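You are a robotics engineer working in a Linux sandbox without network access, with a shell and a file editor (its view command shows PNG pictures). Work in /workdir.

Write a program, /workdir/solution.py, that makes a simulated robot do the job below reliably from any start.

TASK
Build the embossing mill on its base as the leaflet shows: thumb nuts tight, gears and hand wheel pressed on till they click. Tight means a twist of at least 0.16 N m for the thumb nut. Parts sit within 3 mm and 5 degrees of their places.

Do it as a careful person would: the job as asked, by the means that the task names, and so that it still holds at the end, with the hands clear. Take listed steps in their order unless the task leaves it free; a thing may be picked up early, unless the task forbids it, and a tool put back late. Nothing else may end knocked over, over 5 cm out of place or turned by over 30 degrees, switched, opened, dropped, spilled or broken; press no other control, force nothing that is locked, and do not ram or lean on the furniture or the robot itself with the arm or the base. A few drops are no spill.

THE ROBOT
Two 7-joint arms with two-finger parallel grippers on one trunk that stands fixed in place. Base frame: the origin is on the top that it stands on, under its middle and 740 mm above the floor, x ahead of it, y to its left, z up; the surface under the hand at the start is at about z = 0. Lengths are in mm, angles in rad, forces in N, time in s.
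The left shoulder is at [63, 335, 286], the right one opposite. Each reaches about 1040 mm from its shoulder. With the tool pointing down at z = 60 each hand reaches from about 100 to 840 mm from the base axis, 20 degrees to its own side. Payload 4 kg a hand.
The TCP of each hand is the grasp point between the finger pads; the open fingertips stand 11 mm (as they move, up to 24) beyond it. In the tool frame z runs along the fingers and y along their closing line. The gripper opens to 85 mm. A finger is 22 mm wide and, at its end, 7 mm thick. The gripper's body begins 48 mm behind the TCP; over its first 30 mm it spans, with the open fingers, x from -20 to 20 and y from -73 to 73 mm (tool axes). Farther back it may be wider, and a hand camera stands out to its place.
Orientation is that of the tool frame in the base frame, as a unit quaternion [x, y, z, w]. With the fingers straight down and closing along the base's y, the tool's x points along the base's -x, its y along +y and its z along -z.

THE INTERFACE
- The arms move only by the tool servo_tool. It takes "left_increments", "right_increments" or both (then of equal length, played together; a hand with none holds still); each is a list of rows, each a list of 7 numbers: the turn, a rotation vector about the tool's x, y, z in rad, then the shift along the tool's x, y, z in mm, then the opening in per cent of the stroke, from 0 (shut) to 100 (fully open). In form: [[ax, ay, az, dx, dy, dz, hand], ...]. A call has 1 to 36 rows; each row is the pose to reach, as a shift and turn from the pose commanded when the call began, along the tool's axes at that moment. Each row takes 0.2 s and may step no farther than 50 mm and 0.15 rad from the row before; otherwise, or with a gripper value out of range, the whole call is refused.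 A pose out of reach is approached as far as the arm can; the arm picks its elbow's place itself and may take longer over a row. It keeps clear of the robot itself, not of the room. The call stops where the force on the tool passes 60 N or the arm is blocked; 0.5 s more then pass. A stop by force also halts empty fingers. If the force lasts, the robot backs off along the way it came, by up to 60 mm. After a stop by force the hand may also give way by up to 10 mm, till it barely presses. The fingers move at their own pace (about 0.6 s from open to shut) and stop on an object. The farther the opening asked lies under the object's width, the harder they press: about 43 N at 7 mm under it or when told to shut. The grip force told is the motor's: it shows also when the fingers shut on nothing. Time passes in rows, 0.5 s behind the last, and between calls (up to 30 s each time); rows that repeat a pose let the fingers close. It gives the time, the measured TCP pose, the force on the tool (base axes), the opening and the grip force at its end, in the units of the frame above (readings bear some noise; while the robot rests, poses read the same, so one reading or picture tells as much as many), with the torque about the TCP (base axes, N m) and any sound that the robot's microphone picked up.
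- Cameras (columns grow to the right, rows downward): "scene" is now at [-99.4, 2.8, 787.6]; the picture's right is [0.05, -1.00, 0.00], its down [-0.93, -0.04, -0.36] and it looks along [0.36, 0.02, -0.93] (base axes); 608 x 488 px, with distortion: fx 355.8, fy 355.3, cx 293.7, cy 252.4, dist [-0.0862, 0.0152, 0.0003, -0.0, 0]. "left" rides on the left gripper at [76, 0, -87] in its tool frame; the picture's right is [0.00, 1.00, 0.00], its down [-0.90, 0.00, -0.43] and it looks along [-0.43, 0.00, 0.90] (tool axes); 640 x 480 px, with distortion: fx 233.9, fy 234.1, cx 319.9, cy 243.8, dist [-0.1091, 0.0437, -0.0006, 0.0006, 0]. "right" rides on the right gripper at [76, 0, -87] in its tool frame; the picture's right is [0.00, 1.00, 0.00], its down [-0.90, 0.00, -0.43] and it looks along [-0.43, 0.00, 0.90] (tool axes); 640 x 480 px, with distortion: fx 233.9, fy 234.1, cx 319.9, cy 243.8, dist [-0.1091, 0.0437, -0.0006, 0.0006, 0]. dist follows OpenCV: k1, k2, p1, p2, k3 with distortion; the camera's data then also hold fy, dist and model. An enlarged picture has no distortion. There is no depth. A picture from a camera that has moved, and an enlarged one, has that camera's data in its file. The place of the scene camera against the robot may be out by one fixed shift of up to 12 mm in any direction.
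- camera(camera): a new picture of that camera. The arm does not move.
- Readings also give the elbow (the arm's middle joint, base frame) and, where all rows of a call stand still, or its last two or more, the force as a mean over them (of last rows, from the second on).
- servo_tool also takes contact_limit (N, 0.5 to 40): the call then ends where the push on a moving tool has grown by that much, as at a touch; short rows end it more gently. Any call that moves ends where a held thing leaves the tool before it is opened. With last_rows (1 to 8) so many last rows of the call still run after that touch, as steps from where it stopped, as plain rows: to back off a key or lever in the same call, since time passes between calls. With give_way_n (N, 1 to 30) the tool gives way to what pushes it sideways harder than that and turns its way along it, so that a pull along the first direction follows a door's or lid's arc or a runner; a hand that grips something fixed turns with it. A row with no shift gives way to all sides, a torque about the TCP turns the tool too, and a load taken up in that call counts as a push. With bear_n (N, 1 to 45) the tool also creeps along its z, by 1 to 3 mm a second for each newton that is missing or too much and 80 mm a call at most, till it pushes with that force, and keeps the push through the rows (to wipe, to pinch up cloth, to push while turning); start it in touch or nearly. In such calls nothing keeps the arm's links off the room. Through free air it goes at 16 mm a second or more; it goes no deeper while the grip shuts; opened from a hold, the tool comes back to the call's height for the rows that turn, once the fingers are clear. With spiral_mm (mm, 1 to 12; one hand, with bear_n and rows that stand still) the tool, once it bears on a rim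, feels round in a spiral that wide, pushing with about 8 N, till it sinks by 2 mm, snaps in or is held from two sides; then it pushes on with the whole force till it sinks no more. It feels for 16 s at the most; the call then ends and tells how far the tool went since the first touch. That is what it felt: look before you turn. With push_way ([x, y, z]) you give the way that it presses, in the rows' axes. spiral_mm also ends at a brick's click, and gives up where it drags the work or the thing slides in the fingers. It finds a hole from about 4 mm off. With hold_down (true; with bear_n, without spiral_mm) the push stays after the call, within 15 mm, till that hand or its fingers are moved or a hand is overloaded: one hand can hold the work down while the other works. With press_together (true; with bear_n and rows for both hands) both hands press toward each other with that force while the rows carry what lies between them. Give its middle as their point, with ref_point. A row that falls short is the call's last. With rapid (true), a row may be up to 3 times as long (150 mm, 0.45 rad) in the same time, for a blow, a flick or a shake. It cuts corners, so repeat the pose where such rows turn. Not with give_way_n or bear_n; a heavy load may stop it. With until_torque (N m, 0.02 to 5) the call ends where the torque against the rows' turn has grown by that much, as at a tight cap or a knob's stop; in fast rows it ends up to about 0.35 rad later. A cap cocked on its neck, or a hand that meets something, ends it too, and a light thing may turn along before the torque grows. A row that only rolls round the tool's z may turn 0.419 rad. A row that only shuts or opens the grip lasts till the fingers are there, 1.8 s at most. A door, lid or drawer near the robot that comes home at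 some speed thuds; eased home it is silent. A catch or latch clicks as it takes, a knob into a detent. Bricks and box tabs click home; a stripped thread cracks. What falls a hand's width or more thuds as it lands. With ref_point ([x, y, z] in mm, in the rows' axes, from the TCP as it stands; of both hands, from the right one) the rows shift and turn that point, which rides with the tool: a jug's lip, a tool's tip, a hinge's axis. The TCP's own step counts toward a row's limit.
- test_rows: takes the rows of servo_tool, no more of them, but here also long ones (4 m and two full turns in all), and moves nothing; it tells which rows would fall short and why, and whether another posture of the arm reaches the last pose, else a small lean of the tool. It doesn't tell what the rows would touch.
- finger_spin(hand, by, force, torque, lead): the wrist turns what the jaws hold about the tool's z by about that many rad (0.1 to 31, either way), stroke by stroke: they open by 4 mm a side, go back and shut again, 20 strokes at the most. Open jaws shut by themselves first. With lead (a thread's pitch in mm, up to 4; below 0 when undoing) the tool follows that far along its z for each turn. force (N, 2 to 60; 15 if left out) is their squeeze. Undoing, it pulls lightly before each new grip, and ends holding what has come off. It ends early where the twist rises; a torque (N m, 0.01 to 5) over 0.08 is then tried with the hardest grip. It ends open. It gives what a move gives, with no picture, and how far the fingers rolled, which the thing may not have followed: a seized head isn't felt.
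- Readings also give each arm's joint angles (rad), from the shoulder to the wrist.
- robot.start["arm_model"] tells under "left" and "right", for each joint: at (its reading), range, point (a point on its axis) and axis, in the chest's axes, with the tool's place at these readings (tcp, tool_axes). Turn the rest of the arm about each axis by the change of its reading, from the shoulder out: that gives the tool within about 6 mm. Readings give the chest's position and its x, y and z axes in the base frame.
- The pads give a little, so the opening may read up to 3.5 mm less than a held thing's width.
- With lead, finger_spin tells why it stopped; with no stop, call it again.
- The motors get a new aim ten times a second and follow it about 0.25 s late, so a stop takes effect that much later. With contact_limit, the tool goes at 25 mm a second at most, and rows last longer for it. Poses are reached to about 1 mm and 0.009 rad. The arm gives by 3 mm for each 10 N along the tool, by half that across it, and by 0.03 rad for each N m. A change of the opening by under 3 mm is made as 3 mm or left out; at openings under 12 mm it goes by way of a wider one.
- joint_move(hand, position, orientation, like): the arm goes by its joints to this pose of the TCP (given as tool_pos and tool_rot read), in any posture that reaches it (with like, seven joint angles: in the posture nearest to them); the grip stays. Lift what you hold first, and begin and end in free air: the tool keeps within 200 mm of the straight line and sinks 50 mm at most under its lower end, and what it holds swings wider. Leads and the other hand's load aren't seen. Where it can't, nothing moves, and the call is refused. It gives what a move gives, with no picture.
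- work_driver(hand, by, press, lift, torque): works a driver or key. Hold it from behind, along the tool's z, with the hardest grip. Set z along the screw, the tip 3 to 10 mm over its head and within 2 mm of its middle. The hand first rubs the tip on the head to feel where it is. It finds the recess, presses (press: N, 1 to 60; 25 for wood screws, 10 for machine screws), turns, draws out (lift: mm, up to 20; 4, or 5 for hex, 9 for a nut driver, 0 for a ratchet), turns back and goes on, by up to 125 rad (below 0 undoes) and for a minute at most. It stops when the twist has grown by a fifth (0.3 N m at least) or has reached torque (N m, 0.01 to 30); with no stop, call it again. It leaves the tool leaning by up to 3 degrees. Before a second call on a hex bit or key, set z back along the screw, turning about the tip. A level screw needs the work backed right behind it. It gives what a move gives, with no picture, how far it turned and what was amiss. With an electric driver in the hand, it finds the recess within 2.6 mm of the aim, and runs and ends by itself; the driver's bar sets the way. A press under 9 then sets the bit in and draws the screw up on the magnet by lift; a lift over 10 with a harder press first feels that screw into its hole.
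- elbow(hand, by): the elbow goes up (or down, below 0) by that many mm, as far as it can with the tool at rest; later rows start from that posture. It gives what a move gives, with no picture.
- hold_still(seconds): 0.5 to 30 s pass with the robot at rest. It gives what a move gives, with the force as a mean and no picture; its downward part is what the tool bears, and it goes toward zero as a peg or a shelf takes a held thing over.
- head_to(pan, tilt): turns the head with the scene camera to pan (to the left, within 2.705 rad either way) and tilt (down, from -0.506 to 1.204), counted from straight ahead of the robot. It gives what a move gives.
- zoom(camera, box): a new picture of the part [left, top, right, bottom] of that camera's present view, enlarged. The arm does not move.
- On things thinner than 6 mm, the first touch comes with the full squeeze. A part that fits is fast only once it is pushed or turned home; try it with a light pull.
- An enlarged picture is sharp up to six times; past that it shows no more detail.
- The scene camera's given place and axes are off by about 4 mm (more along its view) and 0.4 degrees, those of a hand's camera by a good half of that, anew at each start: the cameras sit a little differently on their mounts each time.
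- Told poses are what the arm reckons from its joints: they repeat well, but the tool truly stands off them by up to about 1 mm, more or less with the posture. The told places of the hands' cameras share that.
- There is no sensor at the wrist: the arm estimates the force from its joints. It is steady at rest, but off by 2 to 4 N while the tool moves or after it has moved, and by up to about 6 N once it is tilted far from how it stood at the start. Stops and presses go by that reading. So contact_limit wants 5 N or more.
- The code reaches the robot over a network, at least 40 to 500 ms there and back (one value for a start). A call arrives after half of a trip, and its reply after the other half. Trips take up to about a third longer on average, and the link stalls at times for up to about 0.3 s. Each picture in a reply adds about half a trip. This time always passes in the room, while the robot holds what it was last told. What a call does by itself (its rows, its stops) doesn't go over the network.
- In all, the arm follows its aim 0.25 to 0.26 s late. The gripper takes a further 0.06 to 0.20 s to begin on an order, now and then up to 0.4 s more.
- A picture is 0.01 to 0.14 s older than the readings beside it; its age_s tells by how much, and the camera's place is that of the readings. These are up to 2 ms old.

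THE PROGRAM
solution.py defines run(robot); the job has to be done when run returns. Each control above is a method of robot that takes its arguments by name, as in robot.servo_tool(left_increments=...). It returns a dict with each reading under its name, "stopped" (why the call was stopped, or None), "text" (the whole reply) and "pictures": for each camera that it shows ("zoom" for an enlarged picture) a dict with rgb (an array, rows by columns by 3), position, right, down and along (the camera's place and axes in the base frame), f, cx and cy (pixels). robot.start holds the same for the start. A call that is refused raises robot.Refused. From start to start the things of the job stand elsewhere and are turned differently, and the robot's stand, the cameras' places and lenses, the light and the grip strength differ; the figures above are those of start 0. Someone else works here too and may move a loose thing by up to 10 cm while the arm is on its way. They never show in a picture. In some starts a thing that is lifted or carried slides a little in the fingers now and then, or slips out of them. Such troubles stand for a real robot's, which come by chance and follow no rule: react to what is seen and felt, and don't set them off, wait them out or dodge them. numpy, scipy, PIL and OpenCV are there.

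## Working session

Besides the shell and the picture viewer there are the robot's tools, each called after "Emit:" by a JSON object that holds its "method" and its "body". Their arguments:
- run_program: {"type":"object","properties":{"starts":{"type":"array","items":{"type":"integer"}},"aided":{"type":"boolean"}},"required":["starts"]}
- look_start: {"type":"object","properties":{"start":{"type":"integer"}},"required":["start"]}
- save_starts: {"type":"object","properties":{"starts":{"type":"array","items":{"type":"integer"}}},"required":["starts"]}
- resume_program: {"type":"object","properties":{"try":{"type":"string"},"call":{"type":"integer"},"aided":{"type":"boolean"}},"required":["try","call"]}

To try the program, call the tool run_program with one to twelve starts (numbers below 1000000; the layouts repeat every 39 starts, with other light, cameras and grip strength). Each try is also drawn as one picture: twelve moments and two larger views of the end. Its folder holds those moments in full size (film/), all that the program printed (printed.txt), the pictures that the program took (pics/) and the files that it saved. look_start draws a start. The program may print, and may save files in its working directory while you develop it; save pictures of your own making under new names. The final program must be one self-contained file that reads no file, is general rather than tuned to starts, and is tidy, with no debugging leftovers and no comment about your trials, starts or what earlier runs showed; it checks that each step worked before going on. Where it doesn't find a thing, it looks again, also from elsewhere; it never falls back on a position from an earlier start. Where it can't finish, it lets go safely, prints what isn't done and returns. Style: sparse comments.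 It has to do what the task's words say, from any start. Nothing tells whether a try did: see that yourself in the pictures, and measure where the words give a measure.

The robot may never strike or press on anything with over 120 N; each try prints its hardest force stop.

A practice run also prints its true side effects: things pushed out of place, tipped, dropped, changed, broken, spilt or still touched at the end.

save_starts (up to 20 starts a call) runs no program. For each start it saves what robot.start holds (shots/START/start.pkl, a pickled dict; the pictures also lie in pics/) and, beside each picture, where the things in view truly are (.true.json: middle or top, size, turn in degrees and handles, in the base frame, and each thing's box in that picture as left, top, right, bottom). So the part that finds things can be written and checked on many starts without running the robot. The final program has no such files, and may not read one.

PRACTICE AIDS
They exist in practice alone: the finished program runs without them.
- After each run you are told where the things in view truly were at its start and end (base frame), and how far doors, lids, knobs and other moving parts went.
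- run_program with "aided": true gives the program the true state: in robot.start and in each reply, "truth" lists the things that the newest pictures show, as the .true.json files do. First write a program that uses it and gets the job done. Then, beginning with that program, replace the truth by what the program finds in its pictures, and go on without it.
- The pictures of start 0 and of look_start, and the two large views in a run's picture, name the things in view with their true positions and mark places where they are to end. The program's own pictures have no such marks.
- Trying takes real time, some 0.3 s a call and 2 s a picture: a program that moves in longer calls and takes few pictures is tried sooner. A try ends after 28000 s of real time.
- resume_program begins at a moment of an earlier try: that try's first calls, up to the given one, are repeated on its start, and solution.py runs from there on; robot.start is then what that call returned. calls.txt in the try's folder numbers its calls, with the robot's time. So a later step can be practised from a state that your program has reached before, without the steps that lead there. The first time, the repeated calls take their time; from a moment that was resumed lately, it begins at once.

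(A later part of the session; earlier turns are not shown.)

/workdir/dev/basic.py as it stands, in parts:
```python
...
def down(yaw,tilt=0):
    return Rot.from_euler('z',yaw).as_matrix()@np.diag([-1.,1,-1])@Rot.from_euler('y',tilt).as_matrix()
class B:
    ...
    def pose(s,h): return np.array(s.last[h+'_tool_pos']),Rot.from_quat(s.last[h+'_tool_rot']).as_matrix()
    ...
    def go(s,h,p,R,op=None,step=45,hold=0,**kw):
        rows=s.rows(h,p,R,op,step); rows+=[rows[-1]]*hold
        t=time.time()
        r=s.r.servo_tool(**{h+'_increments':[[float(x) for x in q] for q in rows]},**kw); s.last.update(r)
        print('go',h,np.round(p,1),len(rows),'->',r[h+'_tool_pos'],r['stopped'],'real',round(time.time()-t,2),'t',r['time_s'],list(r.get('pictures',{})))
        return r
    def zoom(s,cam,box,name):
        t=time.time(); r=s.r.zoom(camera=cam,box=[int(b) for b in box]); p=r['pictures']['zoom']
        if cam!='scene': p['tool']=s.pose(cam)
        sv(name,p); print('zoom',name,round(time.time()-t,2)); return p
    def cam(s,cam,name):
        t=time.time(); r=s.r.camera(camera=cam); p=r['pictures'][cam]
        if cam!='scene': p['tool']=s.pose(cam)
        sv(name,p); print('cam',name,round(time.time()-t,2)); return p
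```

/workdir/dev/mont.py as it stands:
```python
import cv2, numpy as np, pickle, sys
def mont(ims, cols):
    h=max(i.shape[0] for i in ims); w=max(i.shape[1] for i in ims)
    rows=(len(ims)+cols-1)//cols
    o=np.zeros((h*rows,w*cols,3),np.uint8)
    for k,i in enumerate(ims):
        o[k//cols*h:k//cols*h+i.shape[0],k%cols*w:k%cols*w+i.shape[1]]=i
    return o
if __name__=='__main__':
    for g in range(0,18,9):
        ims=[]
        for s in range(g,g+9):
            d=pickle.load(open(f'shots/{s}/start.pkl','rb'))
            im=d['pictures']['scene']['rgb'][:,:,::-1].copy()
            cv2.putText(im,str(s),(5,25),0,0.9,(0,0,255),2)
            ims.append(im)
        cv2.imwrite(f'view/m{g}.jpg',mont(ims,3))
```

```bash
cd /workdir; d=$(ls -d runs/* | tail -1); echo $d; cat $d/printed.txt; cat $d/calls.txt; ls $d $d/pics
```

```text
runs/005_start5
go right [300 -70 260] 5 -> [299.4, -70.2, 259.4] None real 1.07 t 1.8 []
time_s: 1.8
left_tool_pos: [348.0, 144.6, 390.9]
left_tool_rot: [-0.001, 1.0, 0.0, 0.0]
left_wrist_force: [0.1, -0.1, -0.3]
left_moment: [0.0, 0.02, -0.02]
left_finger_gap: 85.1
left_finger_force: 0.1
left_joint angles: [0.188, 0.086, -0.421, 1.51, 0.035, 1.555, 2.532]
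left_elbow: [94.0, 330.1, 705.0]
right_tool_pos: [299.4, -70.2, 259.4]
right_tool_rot: [0.0, 1.0, -0.001, 0.0]
right_wrist_force: [1.5, -1.3, 0.2]
right_moment: [0.28, 0.11, 0.1]
right_finger_gap: 85.1
right_finger_force: 0.1
right_joint angles: [0.047, 0.293, -0.981, 1.819, 0.265, 1.171, 2.028]
right_elbow: [177.0, -333.0, 689.9]
right joints allow a turn about the tool's z of: [5.411, -2.094]
chest position: [-0.0, 0.2, 285.7]
chest axes: [[1.0, 0.0, 0.0], [0.0, 1.0, 0.0], [0.0, 0.0, 1.0]]
head pan, tilt: [-0.002, 1.03]
dict_keys(['stopped', 'text', 'time_s', 'left_tool_pos', 'left_tool_rot', 'left_wrist_force', 'left_moment', 'left_finger_gap', 'left_finger_force', 'left_joint angles', 'left_elbow', 'right_tool_pos', 'right_tool_rot', 'right_wrist_force', 'right_moment', 'right_finger_gap', 'right_finger_force', 'right_joint angles', 'right_elbow', "right joints allow a turn about the tool's z of", 'chest position', 'chest axes', 'head pan, tilt', 'pictures'])
cam c0 0.59
zoom z0 0.46
3.262794256210327 time_s: 7.9
left_tool_pos: [348.0, 144.5, 390.9]
left_tool_rot: [-0.001, 1.0, 0.0, 0.0]
left_wrist_force: [0.1, 0.0, -0.1]
left_mean force: [0.09, 0.0, -0.17]
left_moment: [-0.01, 0.02, -0.01]
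left_finger_gap: 85.1
left_finger_force: 0.0
left_joint angles: [0.188, 0.086, -0.421, 1.51, 0.035, 1.555, 2.532]
left_elbow: [94.0, 330.1, 705.0]
right_tool_pos: [299.9, -70.3, 259.8]
right_tool_rot: [0.0, 1.0, 0.0, 0.0]
right_wrist_force: [1.7, -1.4, 0.3]
right_mean force: [1.6, -1.4, 0.22]
right_moment: [0.29, 0.13, 0.11]
right_finger_gap: 85.1
right_finger_force: 0.0
right_joint angles: [0.044, 0.291, -0.981, 1.819, 0.264, 1.169, 2.032]
right_elbow: [176.0, -332.9, 690.0]
chest position: [-0.0, 0.2, 285.7]
chest axes: [[1.0, 0.0, 0.0], [0.0, 1.0, 0.0], [0.0, 0.0, 1.0]]
head pan, tilt: [-0.002, 1.03]
0.43168044090270996 {'stopped': None, 'text': 'left hand would fall short: row 1, 2, 3 (row 1: joint 4 at its end (1 is at the shoulder); short by 70.0 mm and 0.0 rad; no clear posture reaches the last pose from here; it does with the tool turned by [0.367, 0.367, 0.0] rad about the base axes)', 'left hand would fall short': 'row 1, 2, 3 (row 1: joint 4 at its end (1 is at the shoulder); short by 70.0 mm and 0.0 rad; no clear posture reaches the last pose from here; it does with the tool turned by [0.367, 0.367, 0.0] rad about the base axes)', 'pictures': {}}
1.2174036502838135 time_s: 10.3
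left_tool_pos: [349.9, 300.3, 250.2]
left_tool_rot: [-0.479, 0.878, 0.001, 0.0]
left_wrist_force: [0.8, -2.7, 0.8]
left_moment: [0.36, 0.06, 0.02]
left_finger_gap: 85.1
left_finger_force: 0.0
left_joint angles: [-0.061, 0.038, -0.166, 2.018, 0.009, 1.087, 2.033]
left_elbow: [75.1, 336.0, 706.0]
right_tool_pos: [299.9, -70.3, 259.8]
right_tool_rot: [0.0, 1.0, 0.0, 0.0]
right_wrist_force: [1.7, -1.4, 0.2]
right_moment: [0.3, 0.13, 0.09]
right_finger_gap: 85.1
right_finger_force: 0.2
right_joint angles: [0.044, 0.291, -0.981, 1.819, 0.264, 1.169, 2.032]
right_elbow: [176.0, -332.9, 690.0]
chest position: [-0.0, 0.2, 285.7]
chest axes: [[1.0, 0.0, 0.0], [0.0, 1.0, 0.0], [0.0, 0.0, 1.0]]
head pan, tilt: [-0.002, 1.03]
go left [350 300 200] 2 -> [349.5, 299.5, 199.3] None real 0.58 t 11.3 []
time_s: 11.3
left_tool_pos: [349.5, 299.5, 199.3]
left_tool_rot: [-0.479, 0.878, -0.003, 0.0]
left_wrist_force: [-1.2, 0.0, 1.1]
left_moment: [0.08, -0.28, 0.13]
left_finger_gap: 25.6
left_finger_force: 0.2
left_joint angles: [-0.058, 0.112, -0.168, 2.133, 0.017, 0.897, 2.023]
left_elbow: [105.1, 338.0, 704.0]
right_tool_pos: [299.8, -70.4, 259.8]
right_tool_rot: [0.0, 1.0, 0.001, 0.0]
right_wrist_force: [1.9, -1.3, 0.2]
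right_moment: [0.27, 0.15, 0.1]
right_finger_gap: 85.1
right_finger_force: 0.0
right_joint angles: [0.044, 0.291, -0.981, 1.819, 0.264, 1.169, 2.032]
right_elbow: [176.0, -332.9, 690.0]
left joints allow a turn about the tool's z of: [1.047, -5.061]
chest position: [-0.0, 0.2, 285.7]
chest axes: [[1.0, 0.0, 0.0], [0.0, 1.0, 0.0], [0.0, 0.0, 1.0]]
head pan, tilt: [-0.002, 1.03]
0.7802975177764893 time_s: 12.6
left_tool_pos: [349.7, 299.2, 200.0]
left_tool_rot: [-0.479, 0.878, -0.004, 0.001]
left_wrist_force: [-1.2, 0.1, 0.6]
left_moment: [0.05, -0.24, 0.12]
left_finger_gap: 25.6
left_finger_force: 0.2
left_joint angles: [-0.058, 0.11, -0.168, 2.133, 0.017, 0.897, 2.023]
left_elbow: [104.0, 338.1, 704.1]
right_tool_pos: [299.8, -70.3, 259.8]
right_tool_rot: [0.0, 1.0, 0.0, 0.0]
right_wrist_force: [1.7, -1.5, 0.4]
right_moment: [0.29, 0.13, 0.1]
right_finger_gap: 85.1
right_finger_force: 0.1
right_joint angles: [0.044, 0.291, -0.981, 1.819, 0.264, 1.169, 2.032]
right_elbow: [176.0, -332.9, 690.0]
chest position: [-0.0, 0.2, 285.7]
chest axes: [[1.0, 0.0, 0.0], [0.0, 1.0, 0.0], [0.0, 0.0, 1.0]]
head pan, tilt: [-0.002, 1.199] []
1 1.8 s servo_tool
2 1.9 s camera
3 2.1 s zoom
4 7.9 s hold_still
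5 8.0 s test_rows
6 10.3 s joint_move
7 11.3 s servo_tool
8 12.6 s head_to
runs/005_start5:
c0.pkl
calls.txt
film
film.png
pics
printed.txt
solution.py
z0.pkl

runs/005_start5/pics:
000_left.json
000_left.png
000_right.json
000_right.png
000_scene.json
000_scene.png
002_right.json
002_right.png
003_zoom.json
003_zoom.png
```

```bash
cd /workdir; cat >> dev/basic.py <<'E'
def proj(p,P):
    d=np.asarray(P,float)-p['position']; z=d@p['along']; x=d@p['right']/z; y=d@p['down']/z
    if 'dist' in p:
        k1,k2,p1,p2,k3=p['dist']; r2=x*x+y*y; s=1+k1*r2+k2*r2*r2
        x,y=x*s+2*p1*x*y+p2*(r2+2*x*x), y*s+p1*(r2+2*y*y)+2*p2*x*y
    return np.stack([p['f']*x+p['cx'],p.get('fy',p['f'])*y+p['cy']],-1)
def handcam(b,h):
    s=b.r.start; p=s['pictures'][h]; p0=np.array(s[h+'_tool_pos']); R0=Rot.from_quat(s[h+'_tool_rot']).as_matrix()
    p1,R1=b.pose(h); M=R1@R0.T; q=dict(p)
    q['position']=p1+M@(p['position']-p0)
    for k in('right','down','along'): q[k]=M@p[k]
    return q
def zoomat(b,h,P,rad,name):
    c=handcam(b,h) if h!='scene' else b.r.start['pictures']['scene']
    u=proj(c,P); r=rad*c['f']/((np.array(P)-c['position'])@c['along'])
    return b.zoom(h,[max(0,u[0]-r*4/3),max(0,u[1]-r),u[0]+r*4/3,u[1]+r],name)
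def view(b,h,P,yaw,tilt,dist,rad,name,ang=0.25):
    R=down(yaw,tilt); ray=np.array([-np.sin(ang),0,np.cos(ang)])
    p=np.array(P)-R@(np.array([76,0,-87])+dist*ray)
    b.go(h,p,R,hold=2); return zoomat(b,h,P,rad,name)
E
cat dev/basic.py > solution.py; cat >> solution.py <<'E'
def run(robot):
    b=B(robot); rd=np.radians
    b.go('left',[348,330,390],down(0))
    view(b,'right',[262,-66,40],0,0,330,110,'base0')
    view(b,'right',[262,-66,40],rd(90),0,330,110,'base1')
    view(b,'right',[262,-66,60],rd(90),rd(-35),330,110,'base2')
    zoomat(b,'right',[292,-138,130],25,'post')
    zoomat(b,'right',[320,-100,20],25,'peg')
    view(b,'right',[262,-66,40],rd(-90),0,330,110,'base3')
    view(b,'right',[395,-114,22],0,0,300,90,'roll0')
    view(b,'right',[395,-114,22],rd(90),rd(-30),300,70,'roll1')
    b.go('right',[350,-350,250],down(0))
    view(b,'right',[453,-445,16],0,0,260,80,'bridge0')
    view(b,'right',[453,-445,16],0,rd(-35),260,80,'bridge1')
    zoomat(b,'right',[353,-493,9],22,'nut1')
    view(b,'right',[310,-310,15],0,0,220,45,'wheel0')
    view(b,'right',[310,-310,15],rd(90),rd(-45),250,45,'wheel1')
    zoomat(b,'right',[376,-255,9],24,'nut2')
    b.go('right',[300,-250,250],down(0))
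    view(b,'right',[150,-190,5],rd(20),0,220,35,'gear0')
    view(b,'right',[150,-190,5],rd(140),rd(-40),250,35,'gear1')
    b.go('right',[350,-300,300],down(0))
    view(b,'left',[366,190,28],0,0,260,70,'table0')
    view(b,'left',[366,190,28],rd(-104),rd(-40),280,70,'table1')
    zoomat(b,'left',[380,298,20],45,'white1')
    b.go('left',[400,300,250],down(0))
    view(b,'left',[326,419,28],rd(-41),rd(-50),280,60,'table2')
    b.go('left',[400,300,250],down(0))
    view(b,'left',[380,298,20],0,0,240,50,'white0')
    view(b,'left',[564,339,9],rd(-76),rd(-45),260,45,'black1')
    view(b,'left',[564,339,9],rd(14),0,220,50,'black0')
    view(b,'left',[491,175,4],rd(-32),0,220,50,'pad0')
    print('\n'*3+' '*2600)
E
```

```text
(no output)
```

Emit:
{"method": "run_program", "body": {"starts": [5]}}

```text
start 5: the program crashed; ended at 25 s after 18 calls; force stops 0; side effects: none; picture: runs/006_start5/film.png
truly, at the start (base frame, mm): side cheek middle [156.0, 52.0, 20.0], turned 3.0 degrees; side cheek middle [98.0, 198.0, 20.0], turned 22.0 degrees; white bearing middle [133.0, -70.0, 20.0], turned -9.0 degrees; white bearing middle [380.0, 298.0, 20.0], turned 78.0 degrees; black bearing middle [564.0, 339.0, 9.0], turned -76.0 degrees; black bearing middle [206.0, 151.0, 9.0], turned -34.0 degrees; pressure pad middle [214.0, 298.0, 4.0], turned -125.0 degrees; pressure pad middle [491.0, 175.0, 4.0], turned 58.0 degrees; feed table middle [326.0, 419.0, 28.0], turned 139.0 degrees; feed table middle [366.0, 190.0, 28.0], turned -14.0 degrees; plain roller middle [359.0, -114.0, 22.0], turned 179.0 degrees; patterned roller middle [431.0, -113.0, 22.0], turned 177.0 degrees; top bridge middle [453.0, -445.0, 16.0], turned 102.0 degrees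; thumb nut middle [376.0, -255.0, 9.0], turned 78.0 degrees; thumb nut middle [223.0, -262.0, 9.0], turned 90.0 degrees; thumb nut middle [353.0, -493.0, 9.0], turned 140.0 degrees
truly, at the end (base frame, mm): side cheek middle [156.0, 52.0, 20.0], turned 3.0 degrees; side cheek middle [98.0, 198.0, 20.0], turned 22.0 degrees; white bearing middle [133.0, -70.0, 20.0], turned -9.0 degrees; white bearing middle [380.0, 298.0, 20.0], turned 78.0 degrees; black bearing middle [564.0, 339.0, 9.0], turned -76.0 degrees; black bearing middle [206.0, 151.0, 9.0], turned -34.0 degrees; pressure pad middle [214.0, 298.0, 4.0], turned -125.0 degrees; pressure pad middle [491.0, 175.0, 4.0], turned 58.0 degrees; feed table middle [326.0, 419.0, 28.0], turned 139.0 degrees; feed table middle [366.0, 190.0, 28.0], turned -14.0 degrees; plain roller middle [359.0, -114.0, 22.0], turned 179.0 degrees; patterned roller middle [431.0, -113.0, 22.0], turned 177.0 degrees; top bridge middle [453.0, -445.0, 16.0], turned 102.0 degrees; thumb nut middle [376.0, -255.0, 9.0], turned 78.0 degrees; thumb nut middle [223.0, -262.0, 9.0], turned 90.0 degrees; thumb nut middle [353.0, -493.0, 9.0], turned 140.0 degrees
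go left [348 330 390] 5 -> [347.7, 329.8, 390.6] None real 1.62 t 2.6 []
go right [256.4 -66.  272.7] 8 -> [256.2, -65.8, 273.2] None real 1.47 t 4.8 []
zoom base0 0.56
go right [262.  -71.6 272.7] 14 -> [262.3, -71.7, 272.1] None real 2.25 t 8.5 []
zoom base1 0.64
go right [ 262.  -204.1  247.4] 7 -> [261.7, -169.3, 255.0] stopped in row 6 (right hand): the arm was blocked (forearm on something outside); the commanded pose is now the measured one real 1.7 t 11.2 []
zoom base2 0.51
zoom post 0.49
zoom peg 0.51
go right [262.  -60.4 272.7] 25 -> [260.9, -144.3, 258.4] None real 1.42 t 13.8 []
zoom base3 0.65
go right [ 396.8 -114.   225.7] 19 -> [396.2, -114.1, 226.8] None real 2.92 t 18.4 []
zoom roll0 0.5
go right [ 395.  -214.3  199.3] 14 -> [395.3, -193.4, 206.4] stopped in row 12 (right hand): the arm was blocked (forearm on something outside); the commanded pose is now the measured one real 2.0 t 21.6 []
zoom roll1 0.69
go right [ 350 -350  250] 10 -> [390.9, -193.3, 206.7] stopped in row 2 (right hand): the arm was blocked; the commanded pose is now the measured one real 0.85 t 22.8 []
go right [ 464.7 -445.   180.9] 12 -> [388.8, -194.8, 201.8] stopped in row 2 (right hand): the arm was blocked (forearm on something outside); the commanded pose is now the measured one real 1.3 t 24.6 []
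Traceback (most recent call last):
  File "solution.py", line 63, in run
    view(b,'right',[453,-445,16],0,0,260,80,'bridge0')
    ~~~~^^^^^^^^^^^^^^^^^^^^^^^^^^^^^^^^^^^^^^^^^^^^^^
  File "solution.py", line 50, in view
    b.go(h,p,R,hold=2); return zoomat(b,h,P,rad,name)
                               ~~~~~~^^^^^^^^^^^^^^^^
  File "solution.py", line 46, in zoomat
    return b.zoom(h,[max(0,u[0]-r*4/3),max(0,u[1]-r),u[0]+r*4/3,u[1]+r],name)
           ~~~~~~^^^^^^^^^^^^^^^^^^^^^^^^^^^^^^^^^^^^^^^^^^^^^^^^^^^^^^^^^^^^
  File "solution.py", line 24, in zoom
    t=time.time(); r=s.r.zoom(camera=cam,box=[int(b) for b in box]); p=r['pictures']['zoom']
                     ~~~~~~~~^^^^^^^^^^^^^^^^^^^^^^^^^^^^^^^^^^^^^^
Refused: -13379 is not a number from 0 to 640
```

```bash
cd /workdir; d=$(ls -d runs/* | tail -1); echo $d; grep -v None $d/printed.txt | grep go; cat > dev/show.py <<'E'
import sys,pickle,cv2
sys.path.insert(0,'/workdir/dev')
from mont import mont
d=sys.argv[1]; cols=int(sys.argv[2]); ims=[]
for n in sys.argv[3:]:
    im=pickle.load(open(f'{d}/{n}.pkl','rb'))['rgb'][:,:,::-1].copy(); cv2.putText(im,n,(5,22),0,.7,(0,0,255),2); ims.append(im)
cv2.imwrite('/workdir/view/a.jpg',mont(ims,cols),[1,92])
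E
python3 dev/show.py $d 3 base0 base1 base2 base3 post peg roll0 roll1 bridge0; cp view/a.jpg view/b.jpg; python3 dev/show.py $d 3 bridge1 nut1 wheel0 wheel1 nut2 gear0 gear1 table0 table1
```

```text
runs/006_start5
go right [ 262.  -204.1  247.4] 7 -> [261.7, -169.3, 255.0] stopped in row 6 (right hand): the arm was blocked (forearm on something outside); the commanded pose is now the measured one real 1.7 t 11.2 []
go right [ 395.  -214.3  199.3] 14 -> [395.3, -193.4, 206.4] stopped in row 12 (right hand): the arm was blocked (forearm on something outside); the commanded pose is now the measured one real 2.0 t 21.6 []
go right [ 350 -350  250] 10 -> [390.9, -193.3, 206.7] stopped in row 2 (right hand): the arm was blocked; the commanded pose is now the measured one real 0.85 t 22.8 []
go right [ 464.7 -445.   180.9] 12 -> [388.8, -194.8, 201.8] stopped in row 2 (right hand): the arm was blocked (forearm on something outside); the commanded pose is now the measured one real 1.3 t 24.6 []
    b.go(h,p,R,hold=2); return zoomat(b,h,P,rad,name)
    raise Refused(got["refused"])Traceback (most recent call last):
  File "/workdir/dev/show.py", line 6, in <module>
    im=pickle.load(open(f'{d}/{n}.pkl','rb'))['rgb'][:,:,::-1].copy(); cv2.putText(im,n,(5,22),0,.7,(0,0,255),2); ims.append(im)
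                   ~~~~^^^^^^^^^^^^^^^^^^^^^
FileNotFoundError: [Errno 2] No such file or directory: 'runs/006_start5/bridge0.pkl'
cp: cannot stat 'view/a.jpg': No such file or directory
Traceback (most recent call last):
  File "/workdir/dev/show.py", line 6, in <module>
    im=pickle.load(open(f'{d}/{n}.pkl','rb'))['rgb'][:,:,::-1].copy(); cv2.putText(im,n,(5,22),0,.7,(0,0,255),2); ims.append(im)
                   ~~~~^^^^^^^^^^^^^^^^^^^^^
FileNotFoundError: [Errno 2] No such file or directory: 'runs/006_start5/bridge1.pkl'
```

View /workdir/view/b.jpg

```text
The path /workdir/view/b.jpg does not exist. Please provide a valid path.
```

View /workdir/view/a.jpg

```text
The path /workdir/view/a.jpg does not exist. Please provide a valid path.
```

View /workdir/runs/006_start5/film.png

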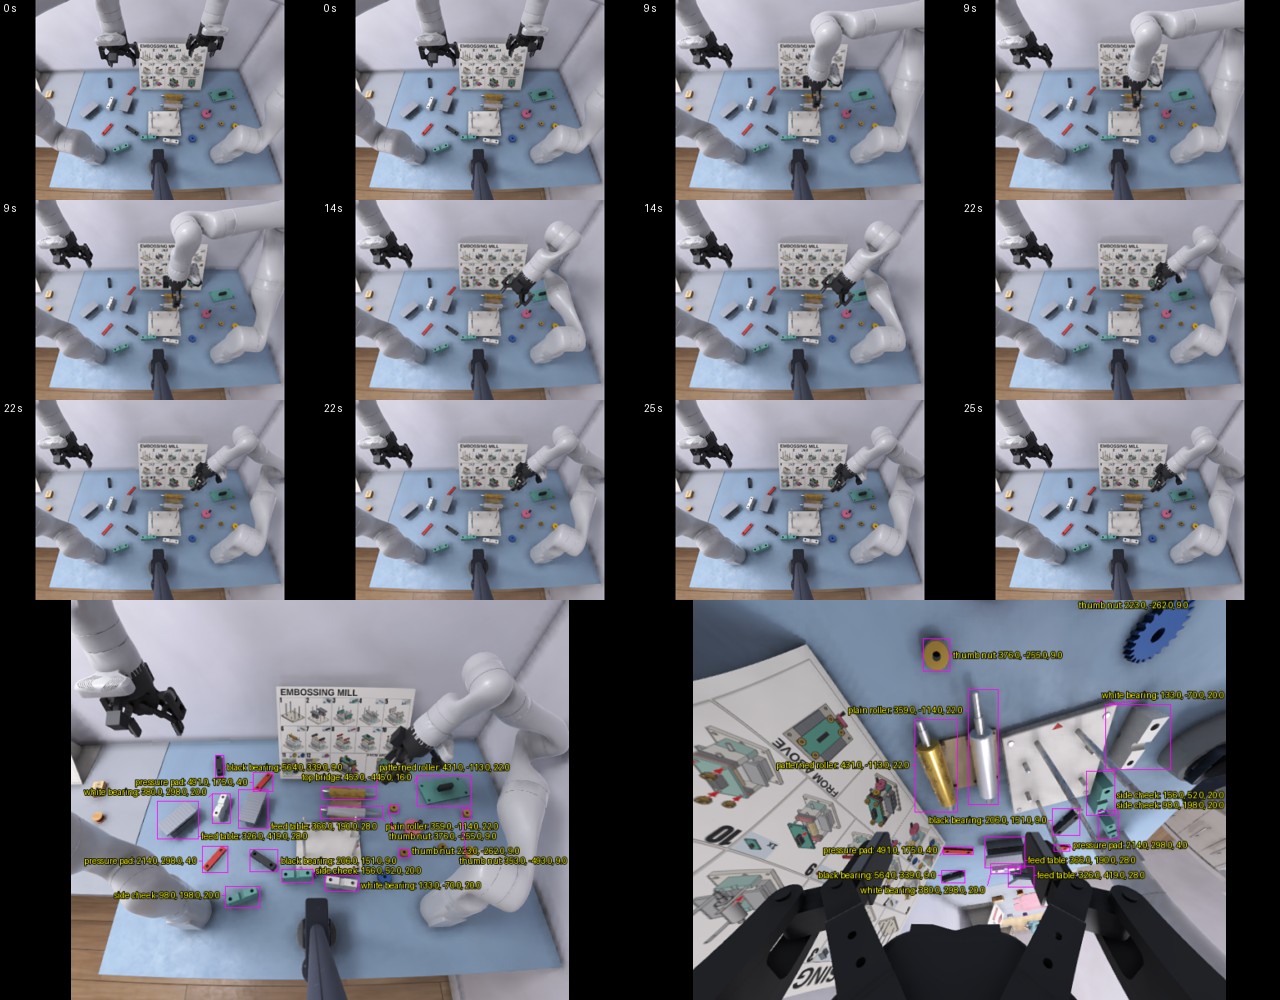

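```bash
cd /workdir
cat > dev/kin0.py <<'E'
import numpy as np, pickle
from scipy.spatial.transform import Rotation as Rot
np.set_printoptions(precision=3,suppress=True,linewidth=150)
def fk(m,q,chest):
    R=np.eye(3); t=np.zeros(3); P=[];A=[]
    for i in range(7):
        p=np.array(m['point'][i]); a=np.array(m['axis'][i]); a=a/np.linalg.norm(a)
        P.append(R@p+t+chest);A.append(R@a)
        r=Rot.from_rotvec(a*(q[i]-m['at'][i])).as_matrix()
        t=R@(p-r@p)+t; R=R@r
    return R@np.array(m['tcp'])+t+chest,R@np.array(m['tool_axes']).T,np.array(P),np.array(A)
if __name__=='__main__':
  for s in (5,0,22):
    d=pickle.load(open(f'shots/{s}/start.pkl','rb'))
    for h in('left','right'):
        m=d['arm_model'][h]; c=np.array(d['chest position'])
        p,R,P,A=fk(m,np.zeros(7),c)
        if s==5: print(h,p,'\n',R,'\n',np.c_[P,A])
        else: print(p)
  d=pickle.load(open(f'shots/5/start.pkl','rb')); m=d['arm_model']['right']
  def sim(q,pt,Rt,W=np.ones(7)):
    q=np.array(q,float); p0,R0,_,_=fk(m,q,c); w=Rot.from_matrix(Rt@R0.T).as_rotvec()
    for k in range(1,101):
        pk=p0+(pt-p0)*k/100; Rk=Rot.from_rotvec(w*k/100).as_matrix()@R0
        for _ in range(2):
            p,R,P,A=fk(m,q,c); J=np.vstack([np.cross(A,p-P).T,A.T]); e=np.r_[pk-p,Rot.from_matrix(Rk@R.T).as_rotvec()]
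            q+=W*(np.linalg.pinv(J*W)@e)
    return q
  print(np.array(m['at'])); q=sim(m['at'],np.array([300,-70,260.]),np.diag([-1.,1,-1])); print(q,fk(m,q,c)[2][3])
  print(fk(m,[0.044, 0.291, -0.981, 1.819, 0.264, 1.169, 2.032],c)[0])
  for s in range(39):
    d=pickle.load(open(f'shots/{s}/start.pkl','rb')); print(s,d['left_joint angles'],d['right_joint angles'],d['right_elbow'])
E
python3 dev/kin0.py
```

```text
left [  59.916  328.899 1330.363] 
 [[-1. -0. -0.]
 [ 0. -1.  0.]
 [-0.  0.  1.]] 
 [[  60.     330.2    157.4      0.       0.      -1.   ]
 [  59.992  335.594  285.7      0.       1.       0.   ]
 [  60.015  341.956  496.165   -0.      -0.       1.   ]
 [  59.994  335.543  706.503    0.       1.       0.   ]
 [  59.946  329.173  914.931   -0.      -0.       1.   ]
 [  59.935  328.951 1020.863    0.       1.       0.   ]
 [  59.973  328.824 1188.363   -0.       0.       1.   ]]
right [  60.14  -328.385 1330.433] 
 [[-1. -0.  0.]
 [ 0. -1. -0.]
 [ 0. -0.  1.]] 
 [[  60.    -329.8    157.4      0.       0.       1.   ]
 [  60.02  -335.208  285.7     -0.       1.       0.   ]
 [  60.011 -341.54   496.161    0.       0.      -1.   ]
 [  59.974 -335.092  706.505    0.       1.       0.   ]
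 [  60.026 -328.787  914.96    -0.       0.      -1.   ]
 [  60.025 -328.607 1020.933    0.       1.       0.   ]
 [  60.104 -328.398 1188.333   -0.       0.      -1.   ]]
[  60.097  328.67  1330.401]
[  60.241 -328.647 1330.422]
[  60.152  328.558 1330.311]
[  60.506 -328.792 1330.349]
[-0.343  0.272 -0.945  1.431  0.219  1.548  2.553]
[ 0.044  0.294 -0.984  1.816  0.265  1.172  2.03 ] [ 177.239 -333.174  690.044]
[300.213 -70.559 259.69 ]
0 [0.513, 0.216, -0.223, 1.438, 0.047, 1.494, 2.409] [1.974, -0.518, 1.148, 1.627, 0.475, 1.726, 2.34] [148.0, -512.9, 654.1]
1 [2.077, -0.649, 1.035, 1.609, 0.572, 1.852, 2.171] [0.578, 0.257, -0.188, 1.438, 0.047, 1.45, 2.375] [152.0, -277.1, 693.1]
2 [0.375, 0.646, -0.367, 0.845, 0.218, 1.682, 2.494] [1.908, -0.56, 1.105, 1.745, 0.496, 1.656, 2.318] [140.1, -533.1, 644.9]
3 [-0.25, 0.161, -0.634, 1.658, 0.098, 1.356, 2.742] [0.187, 0.113, -0.464, 1.424, 0.051, 1.618, 2.498] [105.0, -328.0, 704.1]
4 [0.504, -0.047, 0.03, 1.574, 0.0, 1.614, 2.663] [0.515, 0.225, -0.227, 1.473, 0.051, 1.449, 2.4] [143.0, -288.9, 695.8]
5 [0.188, 0.086, -0.421, 1.51, 0.035, 1.555, 2.532] [-0.342, 0.272, -0.944, 1.431, 0.22, 1.548, 2.552] [158.9, -373.8, 692.0]
6 [0.545, 0.744, -0.208, 0.773, 0.14, 1.635, 2.452] [-0.042, 0.112, 0.548, 1.662, -0.059, 1.386, -2.543] [110.0, -338.2, 704.1]
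7 [0.422, 0.656, -0.278, 0.949, 0.168, 1.555, 2.496] [0.562, 0.361, 1.152, 1.562, -0.337, 1.431, -2.527] [196.1, -255.0, 676.9]
8 [-0.141, 0.101, 0.436, 1.614, -0.044, 1.436, -2.559] [0.852, 0.414, -0.01, 1.216, 0.003, 1.513, 2.279] [174.9, -205.9, 670.9]
9 [0.222, 0.351, -0.415, 1.401, 0.14, 1.421, 2.505] [2.066, -0.529, 1.285, 1.765, 0.504, 1.543, 2.302] [166.9, -506.9, 651.8]
10 [0.002, 0.218, -0.485, 1.461, 0.103, 1.487, 2.653] [-0.127, 0.319, -0.773, 1.456, 0.222, 1.457, 2.496] [186.0, -353.1, 687.1]
11 [-0.468, 0.154, -0.852, 1.627, 0.115, 1.415, 2.747] [0.26, 0.161, -0.447, 1.447, 0.07, 1.548, 2.438] [123.9, -319.0, 701.9]
12 [0.073, 0.234, 0.501, 1.346, -0.112, 1.588, -2.73] [0.785, 0.321, 0.007, 1.164, -0.002, 1.656, 2.363] [157.8, -240.0, 684.9]
13 [-0.051, 0.246, -0.576, 1.497, 0.134, 1.438, 2.611] [-0.017, 0.353, -0.681, 1.496, 0.223, 1.372, 2.463] [200.9, -339.2, 682.0]
14 [0.578, 0.567, 1.208, 1.433, -0.527, 1.497, -2.527] [0.726, 0.239, 0.016, 1.297, -0.003, 1.606, 2.431] [138.1, -267.9, 694.8]
15 [1.07, 0.48, 0.283, 1.105, -0.129, 1.573, 2.323] [-0.045, 0.115, 0.552, 1.689, -0.063, 1.354, -2.536] [111.0, -339.0, 702.9]
16 [0.126, 0.4, -0.599, 1.417, 0.225, 1.391, 2.416] [1.991, -0.546, 1.192, 1.752, 0.504, 1.606, 2.306] [156.1, -520.9, 649.1]
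17 [0.298, 0.161, -0.407, 1.44, 0.063, 1.555, 2.44] [0.218, 0.058, -0.358, 1.484, 0.021, 1.602, 2.569] [83.0, -330.9, 706.0]
18 [0.817, 0.646, 0.037, 0.84, -0.023, 1.656, 2.351] [0.002, 0.136, 0.565, 1.581, -0.073, 1.445, -2.573] [121.0, -336.2, 702.0]
19 [0.199, 0.611, -0.56, 1.044, 0.309, 1.562, 2.464] [2.131, -0.56, 1.293, 1.749, 0.538, 1.562, 2.251] [185.1, -510.0, 644.9]
20 [-0.691, 0.496, -1.511, 1.639, 0.496, 1.482, 2.283] [0.529, 0.23, -0.22, 1.431, 0.051, 1.487, 2.395] [145.0, -287.2, 696.0]
21 [0.595, 0.824, -0.267, 0.55, 0.199, 1.78, 2.405] [0.126, 0.148, 0.665, 1.457, -0.093, 1.567, -2.608] [126.1, -327.9, 701.0]
22 [-1.035, 0.379, 0.162, 1.381, -0.061, 1.388, -1.946] [0.658, 0.503, -0.044, 0.986, 0.021, 1.655, 2.447] [223.1, -210.2, 655.1]
23 [0.14, 0.108, -0.504, 1.492, 0.054, 1.555, 2.499] [-0.265, 0.346, -0.915, 1.585, 0.279, 1.349, 2.459] [191.1, -373.9, 683.1]
24 [0.614, 0.424, 1.269, 1.457, -0.405, 1.552, -2.508] [0.766, 0.302, 0.005, 1.379, -0.002, 1.461, 2.381] [154.1, -246.9, 688.2]
25 [-0.063, 0.234, -0.565, 1.531, 0.126, 1.414, 2.63] [0.394, 0.197, -0.339, 1.457, 0.065, 1.497, 2.41] [136.8, -304.1, 699.0]
26 [1.951, -0.7, 1.215, 1.651, 0.66, 1.733, 2.433] [0.485, 0.236, -0.269, 1.511, 0.063, 1.401, 2.386] [147.8, -290.0, 695.0]
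27 [0.515, 0.161, -0.161, 1.391, 0.026, 1.59, 2.47] [1.993, -0.49, 1.208, 1.649, 0.459, 1.669, 2.363] [148.0, -502.2, 659.8]
28 [0.065, 0.215, 0.457, 1.506, -0.094, 1.443, -2.745] [0.578, 0.271, -0.19, 1.504, 0.052, 1.374, 2.37] [156.2, -274.0, 691.9]
29 [2.056, -0.562, 1.264, 1.815, 0.534, 1.52, 2.269] [0.332, 0.41, -0.363, 1.363, 0.143, 1.395, 2.45] [219.1, -281.2, 673.2]
30 [0.738, 0.532, 0.063, 0.932, -0.031, 1.677, 2.454] [0.34, 0.202, 0.906, 1.543, -0.161, 1.473, -2.571] [146.9, -307.1, 697.0]
31 [0.405, 0.632, -0.278, 0.859, 0.164, 1.669, 2.525] [2.11, -0.538, 1.279, 1.714, 0.515, 1.592, 2.281] [177.1, -504.9, 650.0]
32 [-0.129, 0.353, -0.838, 1.405, 0.26, 1.497, 2.443] [-0.714, 0.531, -1.377, 1.433, 0.518, 1.592, 2.522] [210.0, -474.0, 652.0]
33 [-0.056, 0.278, 0.646, 1.33, -0.169, 1.588, -2.463] [0.841, 0.412, -0.014, 1.314, 0.005, 1.417, 2.286] [175.9, -208.0, 672.2]
34 [-0.333, 0.394, -1.077, 1.518, 0.347, 1.438, 2.382] [1.438, -0.152, 0.84, 1.635, 0.113, 1.607, 2.539] [60.0, -389.0, 702.0]
35 [0.606, 0.452, -0.058, 1.1, 0.026, 1.59, 2.484] [2.087, -0.707, 1.33, 1.663, 0.686, 1.653, 2.381] [202.1, -559.1, 609.8]
36 [-0.689, 0.414, -1.143, 1.525, 0.379, 1.445, 2.672] [0.386, 0.209, -0.349, 1.545, 0.072, 1.401, 2.402] [141.1, -303.2, 698.2]
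37 [-0.829, 0.616, -1.82, 1.611, 0.599, 1.681, 2.171] [-0.019, 0.344, -0.698, 1.414, 0.22, 1.464, 2.47] [198.1, -340.0, 682.8]
38 [0.03, 0.318, 0.635, 1.461, -0.19, 1.424, -2.532] [0.822, 0.412, -0.021, 1.417, 0.009, 1.312, 2.299] [178.9, -210.0, 672.2]
```

```bash
cd /workdir
cat > dev/kin.py <<'E'
def skew(a):
    return np.array([[0, -a[2], a[1]], [a[2], 0, -a[0]], [-a[1], a[0], 0.0]])

class Chain:
    def __init__(self, model, chest):
        self.at = np.array(model['at'])
        self.lo, self.hi = np.array(model['range']).T
        self.point = np.array(model['point']) + chest
        self.axis = np.array(model['axis']) / np.linalg.norm(model['axis'], axis=1)[:, None]
        self.tcp = np.array(model['tcp']) + chest
        self.axes = Rot.from_matrix(np.array(model['tool_axes']).T).as_matrix()
        self.K = np.array([skew(a) for a in self.axis])
        self.K2 = self.K @ self.K

    def fk(self, q):
        q = np.atleast_2d(q) - self.at
        R, t = np.tile(np.eye(3), (len(q), 1, 1)), np.zeros((len(q), 3))
        P, A = np.empty((len(q), 7, 3)), np.empty((len(q), 7, 3))
        for i in range(7):
            P[:, i], A[:, i] = R @ self.point[i] + t, R @ self.axis[i]
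            R = R @ (np.eye(3) + np.sin(q[:, i, None, None]) * self.K[i] + (1 - np.cos(q[:, i, None, None])) * self.K2[i])
            t = P[:, i] - R @ self.point[i]
        return R @ self.tcp + t, R @ self.axes, P, A

    def refine(self, q, p, R, steps=4):
        q = np.array(np.atleast_2d(q), float)
        for k in range(steps + 1):
            p0, R0, P, A = self.fk(q)
            e = np.c_[(p - p0) / 300, Rot.from_matrix(R @ R0.transpose(0, 2, 1)).as_rotvec()]
            if k == steps:
                return q, np.linalg.norm(e, axis=1) * 300
            J = np.concatenate([np.cross(A, (p0[:, None] - P) / 300), A], 2)
            dq = (J @ np.linalg.solve(J.transpose(0, 2, 1) @ J + 1e-5 * np.eye(6), e[..., None]))[..., 0]
            q += dq * np.minimum(1, 0.5 / (np.abs(dq).max(1, keepdims=True) + 1e-9))
E
cat dev/basic.py dev/kin.py > dev/basic2.py; cat >> dev/basic2.py <<'E'
def jm(b,h,p,R,lean=0):
    ch=Chain(b.r.start['arm_model'][h],np.array(b.r.start['chest position']))
    rng=np.random.default_rng(0); q=rng.uniform(ch.lo,ch.hi,(600,7))
    q,e=ch.refine(q,np.array(p,float),R,25); q=(q+np.pi)%(2*np.pi)-np.pi
    ok=(e<1)&(q>ch.lo+.05).all(1)&(q<ch.hi-.05).all(1); q=q[ok]
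    if not len(q): print('NOIK',h,p); return None
    P=ch.fk(q)[2]; now=np.array(b.last[h+'_joint angles'])
    c=-P[:,3,2]/60+.3*np.linalg.norm(q-now,axis=1); q=q[np.argmin(c)]
    try: r=b.r.joint_move(hand=h,position=[float(x) for x in p],orientation=[float(x) for x in Rot.from_matrix(R).as_quat()],like=[float(x) for x in q])
    except b.r.Refused as ex: print('REFUSED',h,p,ex); return None
    b.last.update(r); print('jm',h,np.round(p),now,'->',np.round(q,2),r[h+'_joint angles'],r['stopped'],r['time_s'])
    return r
def view(b,h,P,yaw,tilt,dist,rad,name,ang=0.25):
    R=down(yaw,tilt); ray=np.array([-np.sin(ang),0,np.cos(ang)])
    p=np.array(P)-R@(np.array([76,0,-87])+dist*ray)
    if jm(b,h,p,R):
        b.last.update(b.r.hold_still(seconds=.5)); return zoomat(b,h,P,rad,name)
E
cat dev/basic2.py > solution.py; cat >> solution.py <<'E'
def run(robot):
    b=B(robot); rd=np.radians
    view(b,'left',[366,190,28],0,0,260,70,'table0')
    view(b,'left',[366,190,28],rd(-104),rd(-40),320,70,'table1')
    zoomat(b,'left',[380,298,20],45,'white1')
    view(b,'left',[326,419,28],rd(139),rd(-50),330,60,'table2')
    view(b,'left',[326,419,28],rd(49),rd(-50),330,60,'table3')
    view(b,'left',[380,298,20],0,0,280,50,'white0')
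    view(b,'left',[564,339,9],rd(14),rd(-35),300,45,'black1')
    view(b,'left',[564,339,9],rd(14),0,260,50,'black0')
    view(b,'left',[491,175,4],rd(-32),0,260,50,'pad0')
    view(b,'left',[156,52,20],rd(-90),0,300,50,'cheek0')
    view(b,'left',[395,-114,22],rd(-90),rd(-25),350,60,'roll2')
    jm(b,'left',[400,300,350],down(0))
    view(b,'right',[453,-445,16],0,0,280,80,'bridge0')
    view(b,'right',[453,-445,16],0,rd(-25),300,80,'bridge1')
    zoomat(b,'right',[353,-493,9],22,'nut1')
    view(b,'right',[310,-310,15],0,0,260,45,'wheel0')
    view(b,'right',[310,-310,15],rd(180),rd(-45),300,45,'wheel1')
    zoomat(b,'right',[376,-255,9],24,'nut2')
    view(b,'right',[150,-190,5],rd(140),0,300,35,'gear0')
    view(b,'right',[150,-190,5],rd(180),rd(-45),330,35,'gear1')
    zoomat(b,'right',[223,-262,9],24,'nut3')
    view(b,'right',[262,-66,60],rd(180),rd(-35),350,110,'base4')
    view(b,'right',[262,-66,40],rd(-90),0,330,110,'base3')
    # gripper seen by the other hand
    jm(b,'right',[420,-60,260],down(0))
    for i,(op) in enumerate((100,55,30)):
        if i==0: jm(b,'left',[420,230,310],down(rd(-90),rd(-70)))
        b.go('right',[420,-60,260],down(0),op=op,hold=4)
        if i==0: b.cam('left','gs')
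    zoomat(b,'left',[420,-60,350],130,'gside')
    b.go('right',[420,-60,260],down(rd(90)),op=100,hold=4)
    zoomat(b,'left',[420,-60,340],120,'g100')
    for op in (55,35,10):
        b.go('right',[420,-60,260],down(rd(90)),op=op,hold=4)
        zoomat(b,'left',[420,-60,310],75,'g%d'%op); b.cam('right','own%d'%op)
    print('\n'*3+' '*2600)
E
```

```text
(no output)
```

Emit:
{"method": "run_program", "body": {"starts": [5]}}

```text
start 5: the program ran to its end; ended at 152 s after 74 calls; force stops 0; side effects: none; picture: runs/007_start5/film.png
truly, at the start (base frame, mm): side cheek middle [156.0, 52.0, 20.0], turned 3.0 degrees; side cheek middle [98.0, 198.0, 20.0], turned 22.0 degrees; white bearing middle [133.0, -70.0, 20.0], turned -9.0 degrees; white bearing middle [380.0, 298.0, 20.0], turned 78.0 degrees; black bearing middle [564.0, 339.0, 9.0], turned -76.0 degrees; black bearing middle [206.0, 151.0, 9.0], turned -34.0 degrees; pressure pad middle [214.0, 298.0, 4.0], turned -125.0 degrees; pressure pad middle [491.0, 175.0, 4.0], turned 58.0 degrees; feed table middle [326.0, 419.0, 28.0], turned 139.0 degrees; feed table middle [366.0, 190.0, 28.0], turned -14.0 degrees; plain roller middle [359.0, -114.0, 22.0], turned 179.0 degrees; patterned roller middle [431.0, -113.0, 22.0], turned 177.0 degrees; top bridge middle [453.0, -445.0, 16.0], turned 102.0 degrees; thumb nut middle [376.0, -255.0, 9.0], turned 78.0 degrees; thumb nut middle [223.0, -262.0, 9.0], turned 90.0 degrees; thumb nut middle [353.0, -493.0, 9.0], turned 140.0 degrees
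truly, at the end (base frame, mm): side cheek middle [156.0, 52.0, 20.0], turned 3.0 degrees; side cheek middle [98.0, 198.0, 20.0], turned 22.0 degrees; white bearing middle [133.0, -70.0, 20.0], turned -9.0 degrees; white bearing middle [380.0, 298.0, 20.0], turned 78.0 degrees; black bearing middle [564.0, 339.0, 9.0], turned -76.0 degrees; black bearing middle [206.0, 151.0, 9.0], turned -34.0 degrees; pressure pad middle [214.0, 298.0, 4.0], turned -125.0 degrees; pressure pad middle [491.0, 175.0, 4.0], turned 58.0 degrees; feed table middle [326.0, 419.0, 28.0], turned 139.0 degrees; feed table middle [366.0, 190.0, 28.0], turned -14.0 degrees; plain roller middle [359.0, -114.0, 22.0], turned 179.0 degrees; patterned roller middle [431.0, -113.0, 22.0], turned 177.0 degrees; top bridge middle [453.0, -445.0, 16.0], turned 102.0 degrees; thumb nut middle [376.0, -255.0, 9.0], turned 78.0 degrees; thumb nut middle [223.0, -262.0, 9.0], turned 90.0 degrees; thumb nut middle [353.0, -493.0, 9.0], turned 140.0 degrees
```

```bash
cd /workdir; d=$(ls -d runs/* | tail -1); echo $d; grep -v zoom $d/printed.txt | cut -c1-220| head -40; ls $d/*.pkl | xargs -n1 basename | tr '\n' ' '
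```

```text
runs/007_start5
jm left [378. 190. 193.] [ 0.188  0.086 -0.421  1.51   0.035  1.555  2.532] -> [ 0.23  0.25 -0.22  1.99  0.07  0.91  2.66] [0.206, 0.25, -0.248, 1.988, 0.077, 0.913, 2.648] None 2.7
jm left [401. 331. 197.] [ 0.206  0.25  -0.248  1.986  0.077  0.913  2.646] -> [-0.35  0.52  0.16  1.82 -0.58  1.38 -0.53] [-0.333, 0.518, 0.187, 1.822, -0.583, 1.388, -0.522] None 14.1
jm left [463. 300. 173.] [-0.333  0.518  0.187  1.822 -0.583  1.388 -0.522] -> [0.32 0.94 0.03 1.16 0.31 1.85 0.38] [0.318, 0.944, 0.023, 1.161, 0.311, 1.848, 0.375] None 19.3
NOIK left [206.65139916 281.70514014 173.28007118]
jm left [387. 298. 204.] [0.318 0.944 0.024 1.162 0.309 1.848 0.375] -> [-0.07  0.19 -0.2   2.02  0.05  0.94  3.  ] [-0.108, 0.187, -0.232, 2.021, 0.049, 0.935, 2.99] None 29.1
jm left [452. 311. 177.] [-0.108  0.188 -0.232  2.021  0.049  0.935  2.99 ] -> [ 0.1   0.17 -0.19  2.44  1.61  0.32  1.1 ] [0.103, 0.175, -0.194, 2.436, 1.599, 0.328, 1.108] None 36.8
jm left [575. 342. 174.] [ 0.101  0.175 -0.194  2.435  1.599  0.328  1.108] -> [-0.08  0.61 -0.09  1.46  0.06  1.08  2.87] [-0.117, 0.613, -0.152, 1.456, 0.098, 1.082, 2.84] None 44.2
jm left [501. 169. 169.] [-0.117  0.611 -0.152  1.456  0.098  1.082  2.84 ] -> [-0.08  0.62 -0.67  1.62  0.43  1.05  2.98] [-0.08, 0.621, -0.688, 1.623, 0.442, 1.059, 2.965] None 47.9
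jm left [156.  50. 224.] [-0.08   0.621 -0.688  1.621  0.442  1.059  2.967] -> [ 0.12  0.37 -1.42  2.04  0.42  1.08  2.98] [0.106, 0.389, -1.443, 2.049, 0.438, 1.08, 2.96] None 52.1
jm left [395.   2. 246.] [ 0.106  0.391 -1.443  2.047  0.436  1.08   2.96 ] -> [ 0.49  0.29 -0.05  1.82  2.66 -0.85  1.32] [0.492, 0.288, -0.045, 1.826, 2.658, -0.855, 1.326] None 60.7
jm left [400 300 350] [ 0.492  0.29  -0.045  1.826  2.658 -0.855  1.326] -> [ 1.27  0.15  1.38  1.67  3.   -1.44  0.12] [1.323, 0.176, 1.47, 1.677, 2.958, -1.445, 0.168] None 66.8
jm right [ 460. -445.  200.] [-0.342  0.272 -0.944  1.431  0.22   1.548  2.553] -> [-0.89  0.52 -0.89  1.75  0.45  1.09  2.99] [-0.878, 0.52, -0.878, 1.749, 0.449, 1.089, 2.991] None 69.1
jm right [ 369. -445.  201.] [-0.876  0.518 -0.878  1.749  0.449  1.089  2.988] -> [-1.23 -0.   -0.64  2.37  2.59 -0.47  1.05] [-1.119, -0.005, -0.531, 2.37, 2.59, -0.468, 1.042] None 79.8
jm right [ 322. -310.  180.] [-1.117 -0.005 -0.531  2.37   2.59  -0.466  1.04 ] -> [-2.14 -0.19 -2.01  2.22  2.91 -0.85  0.28] [-2.066, -0.227, -1.899, 2.222, 2.857, -0.867, 0.346] None 85.7
jm right [ 453. -310.  160.] [-2.066 -0.227 -1.897  2.222  2.857 -0.867  0.347] -> [-2.97 -0.96 -2.76  1.14  2.95 -1.87 -2.94] [-2.848, -0.965, -2.525, 1.187, 2.85, -1.866, -2.723] stopped (right hand): the arm was block
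jm right [ 149. -189.  209.] [-2.847 -0.965 -2.525  1.185  2.85  -1.866 -2.723] -> [-1.91  0.22 -2.85  2.39  0.08  0.97 -1.69] [-1.765, 0.229, -2.74, 2.388, 0.105, 0.965, -1.744] None 107.4
jm right [ 319. -190.  166.] [-1.765  0.229 -2.738  2.388  0.105  0.965 -1.744] -> [-2.82 -0.71 -3.    1.64 -0.22  1.58 -0.09] [-2.726, -0.726, -2.857, 1.632, -0.271, 1.607, -0.016] None 114.6
jm right [415. -66. 260.] [-2.726 -0.726 -2.857  1.632 -0.271  1.607 -0.016] -> [-2.65 -0.76 -2.98  1.06 -0.32  1.91 -0.36] [-2.583, -0.777, -2.836, 1.049, -0.391, 1.936, -0.304] None 118.6
jm right [262. -60. 273.] [-2.583 -0.777 -2.836  1.049 -0.391  1.936 -0.302] -> [-2.16 -0.11 -3.    1.85 -0.02  1.17  0.74] [-2.054, -0.119, -2.885, 1.85, -0.028, 1.176, 0.745] None 123.9
jm right [420 -60 260] [-2.054 -0.119 -2.885  1.85  -0.028  1.176  0.745] -> [-2.4  -0.38 -2.91  1.54 -0.09  1.23  2.64] [-2.386, -0.382, -2.904, 1.541, -0.091, 1.229, 2.635] None 131.6
jm left [420 230 310] [ 1.321  0.178  1.468  1.677  2.96  -1.445  0.168] -> [ 2.39 -0.52  2.86  1.94  2.26 -1.52  2.47] [2.264, -0.545, 2.67, 1.943, 2.306, -1.442, 2.419] None 139.0
go right [420 -60 260] 5 -> [419.9, -59.9, 260.0] None real 1.27 t 140.7 []
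cam gs 0.75
go right [420 -60 260] 5 -> [420.4, -60.0, 259.9] None real 1.16 t 142.6 []
go right [420 -60 260] 5 -> [420.3, -60.0, 259.9] None real 1.1 t 144.2 []
go right [420 -60 260] 16 -> [418.8, -58.6, 260.4] None real 1.34 t 146.2 []
go right [420 -60 260] 12 -> [417.9, -57.2, 260.5] None real 0.98 t 147.8 []
cam own55 1.11
go right [420 -60 260] 12 -> [417.2, -56.4, 260.2] None real 0.99 t 149.6 []
cam own35 0.72
go right [420 -60 260] 12 -> [416.0, -55.3, 260.1] None real 0.83 t 151.4 []
cam own10 0.66



                                                                                                                                                                                                                            
base3.pkl base4.pkl black0.pkl black1.pkl bridge0.pkl bridge1.pkl cheek0.pkl g10.pkl g100.pkl g35.pkl g55.pkl gear0.pkl gear1.pkl gs.pkl gside.pkl nut1.pkl nut2.pkl nut3.pkl own10.pkl own35.pkl own55.pkl pad0.pkl roll2.pkl table0.pkl table1.pkl table2.pkl wheel0.pkl wheel1.pkl white0.pkl white1.pkl 
```

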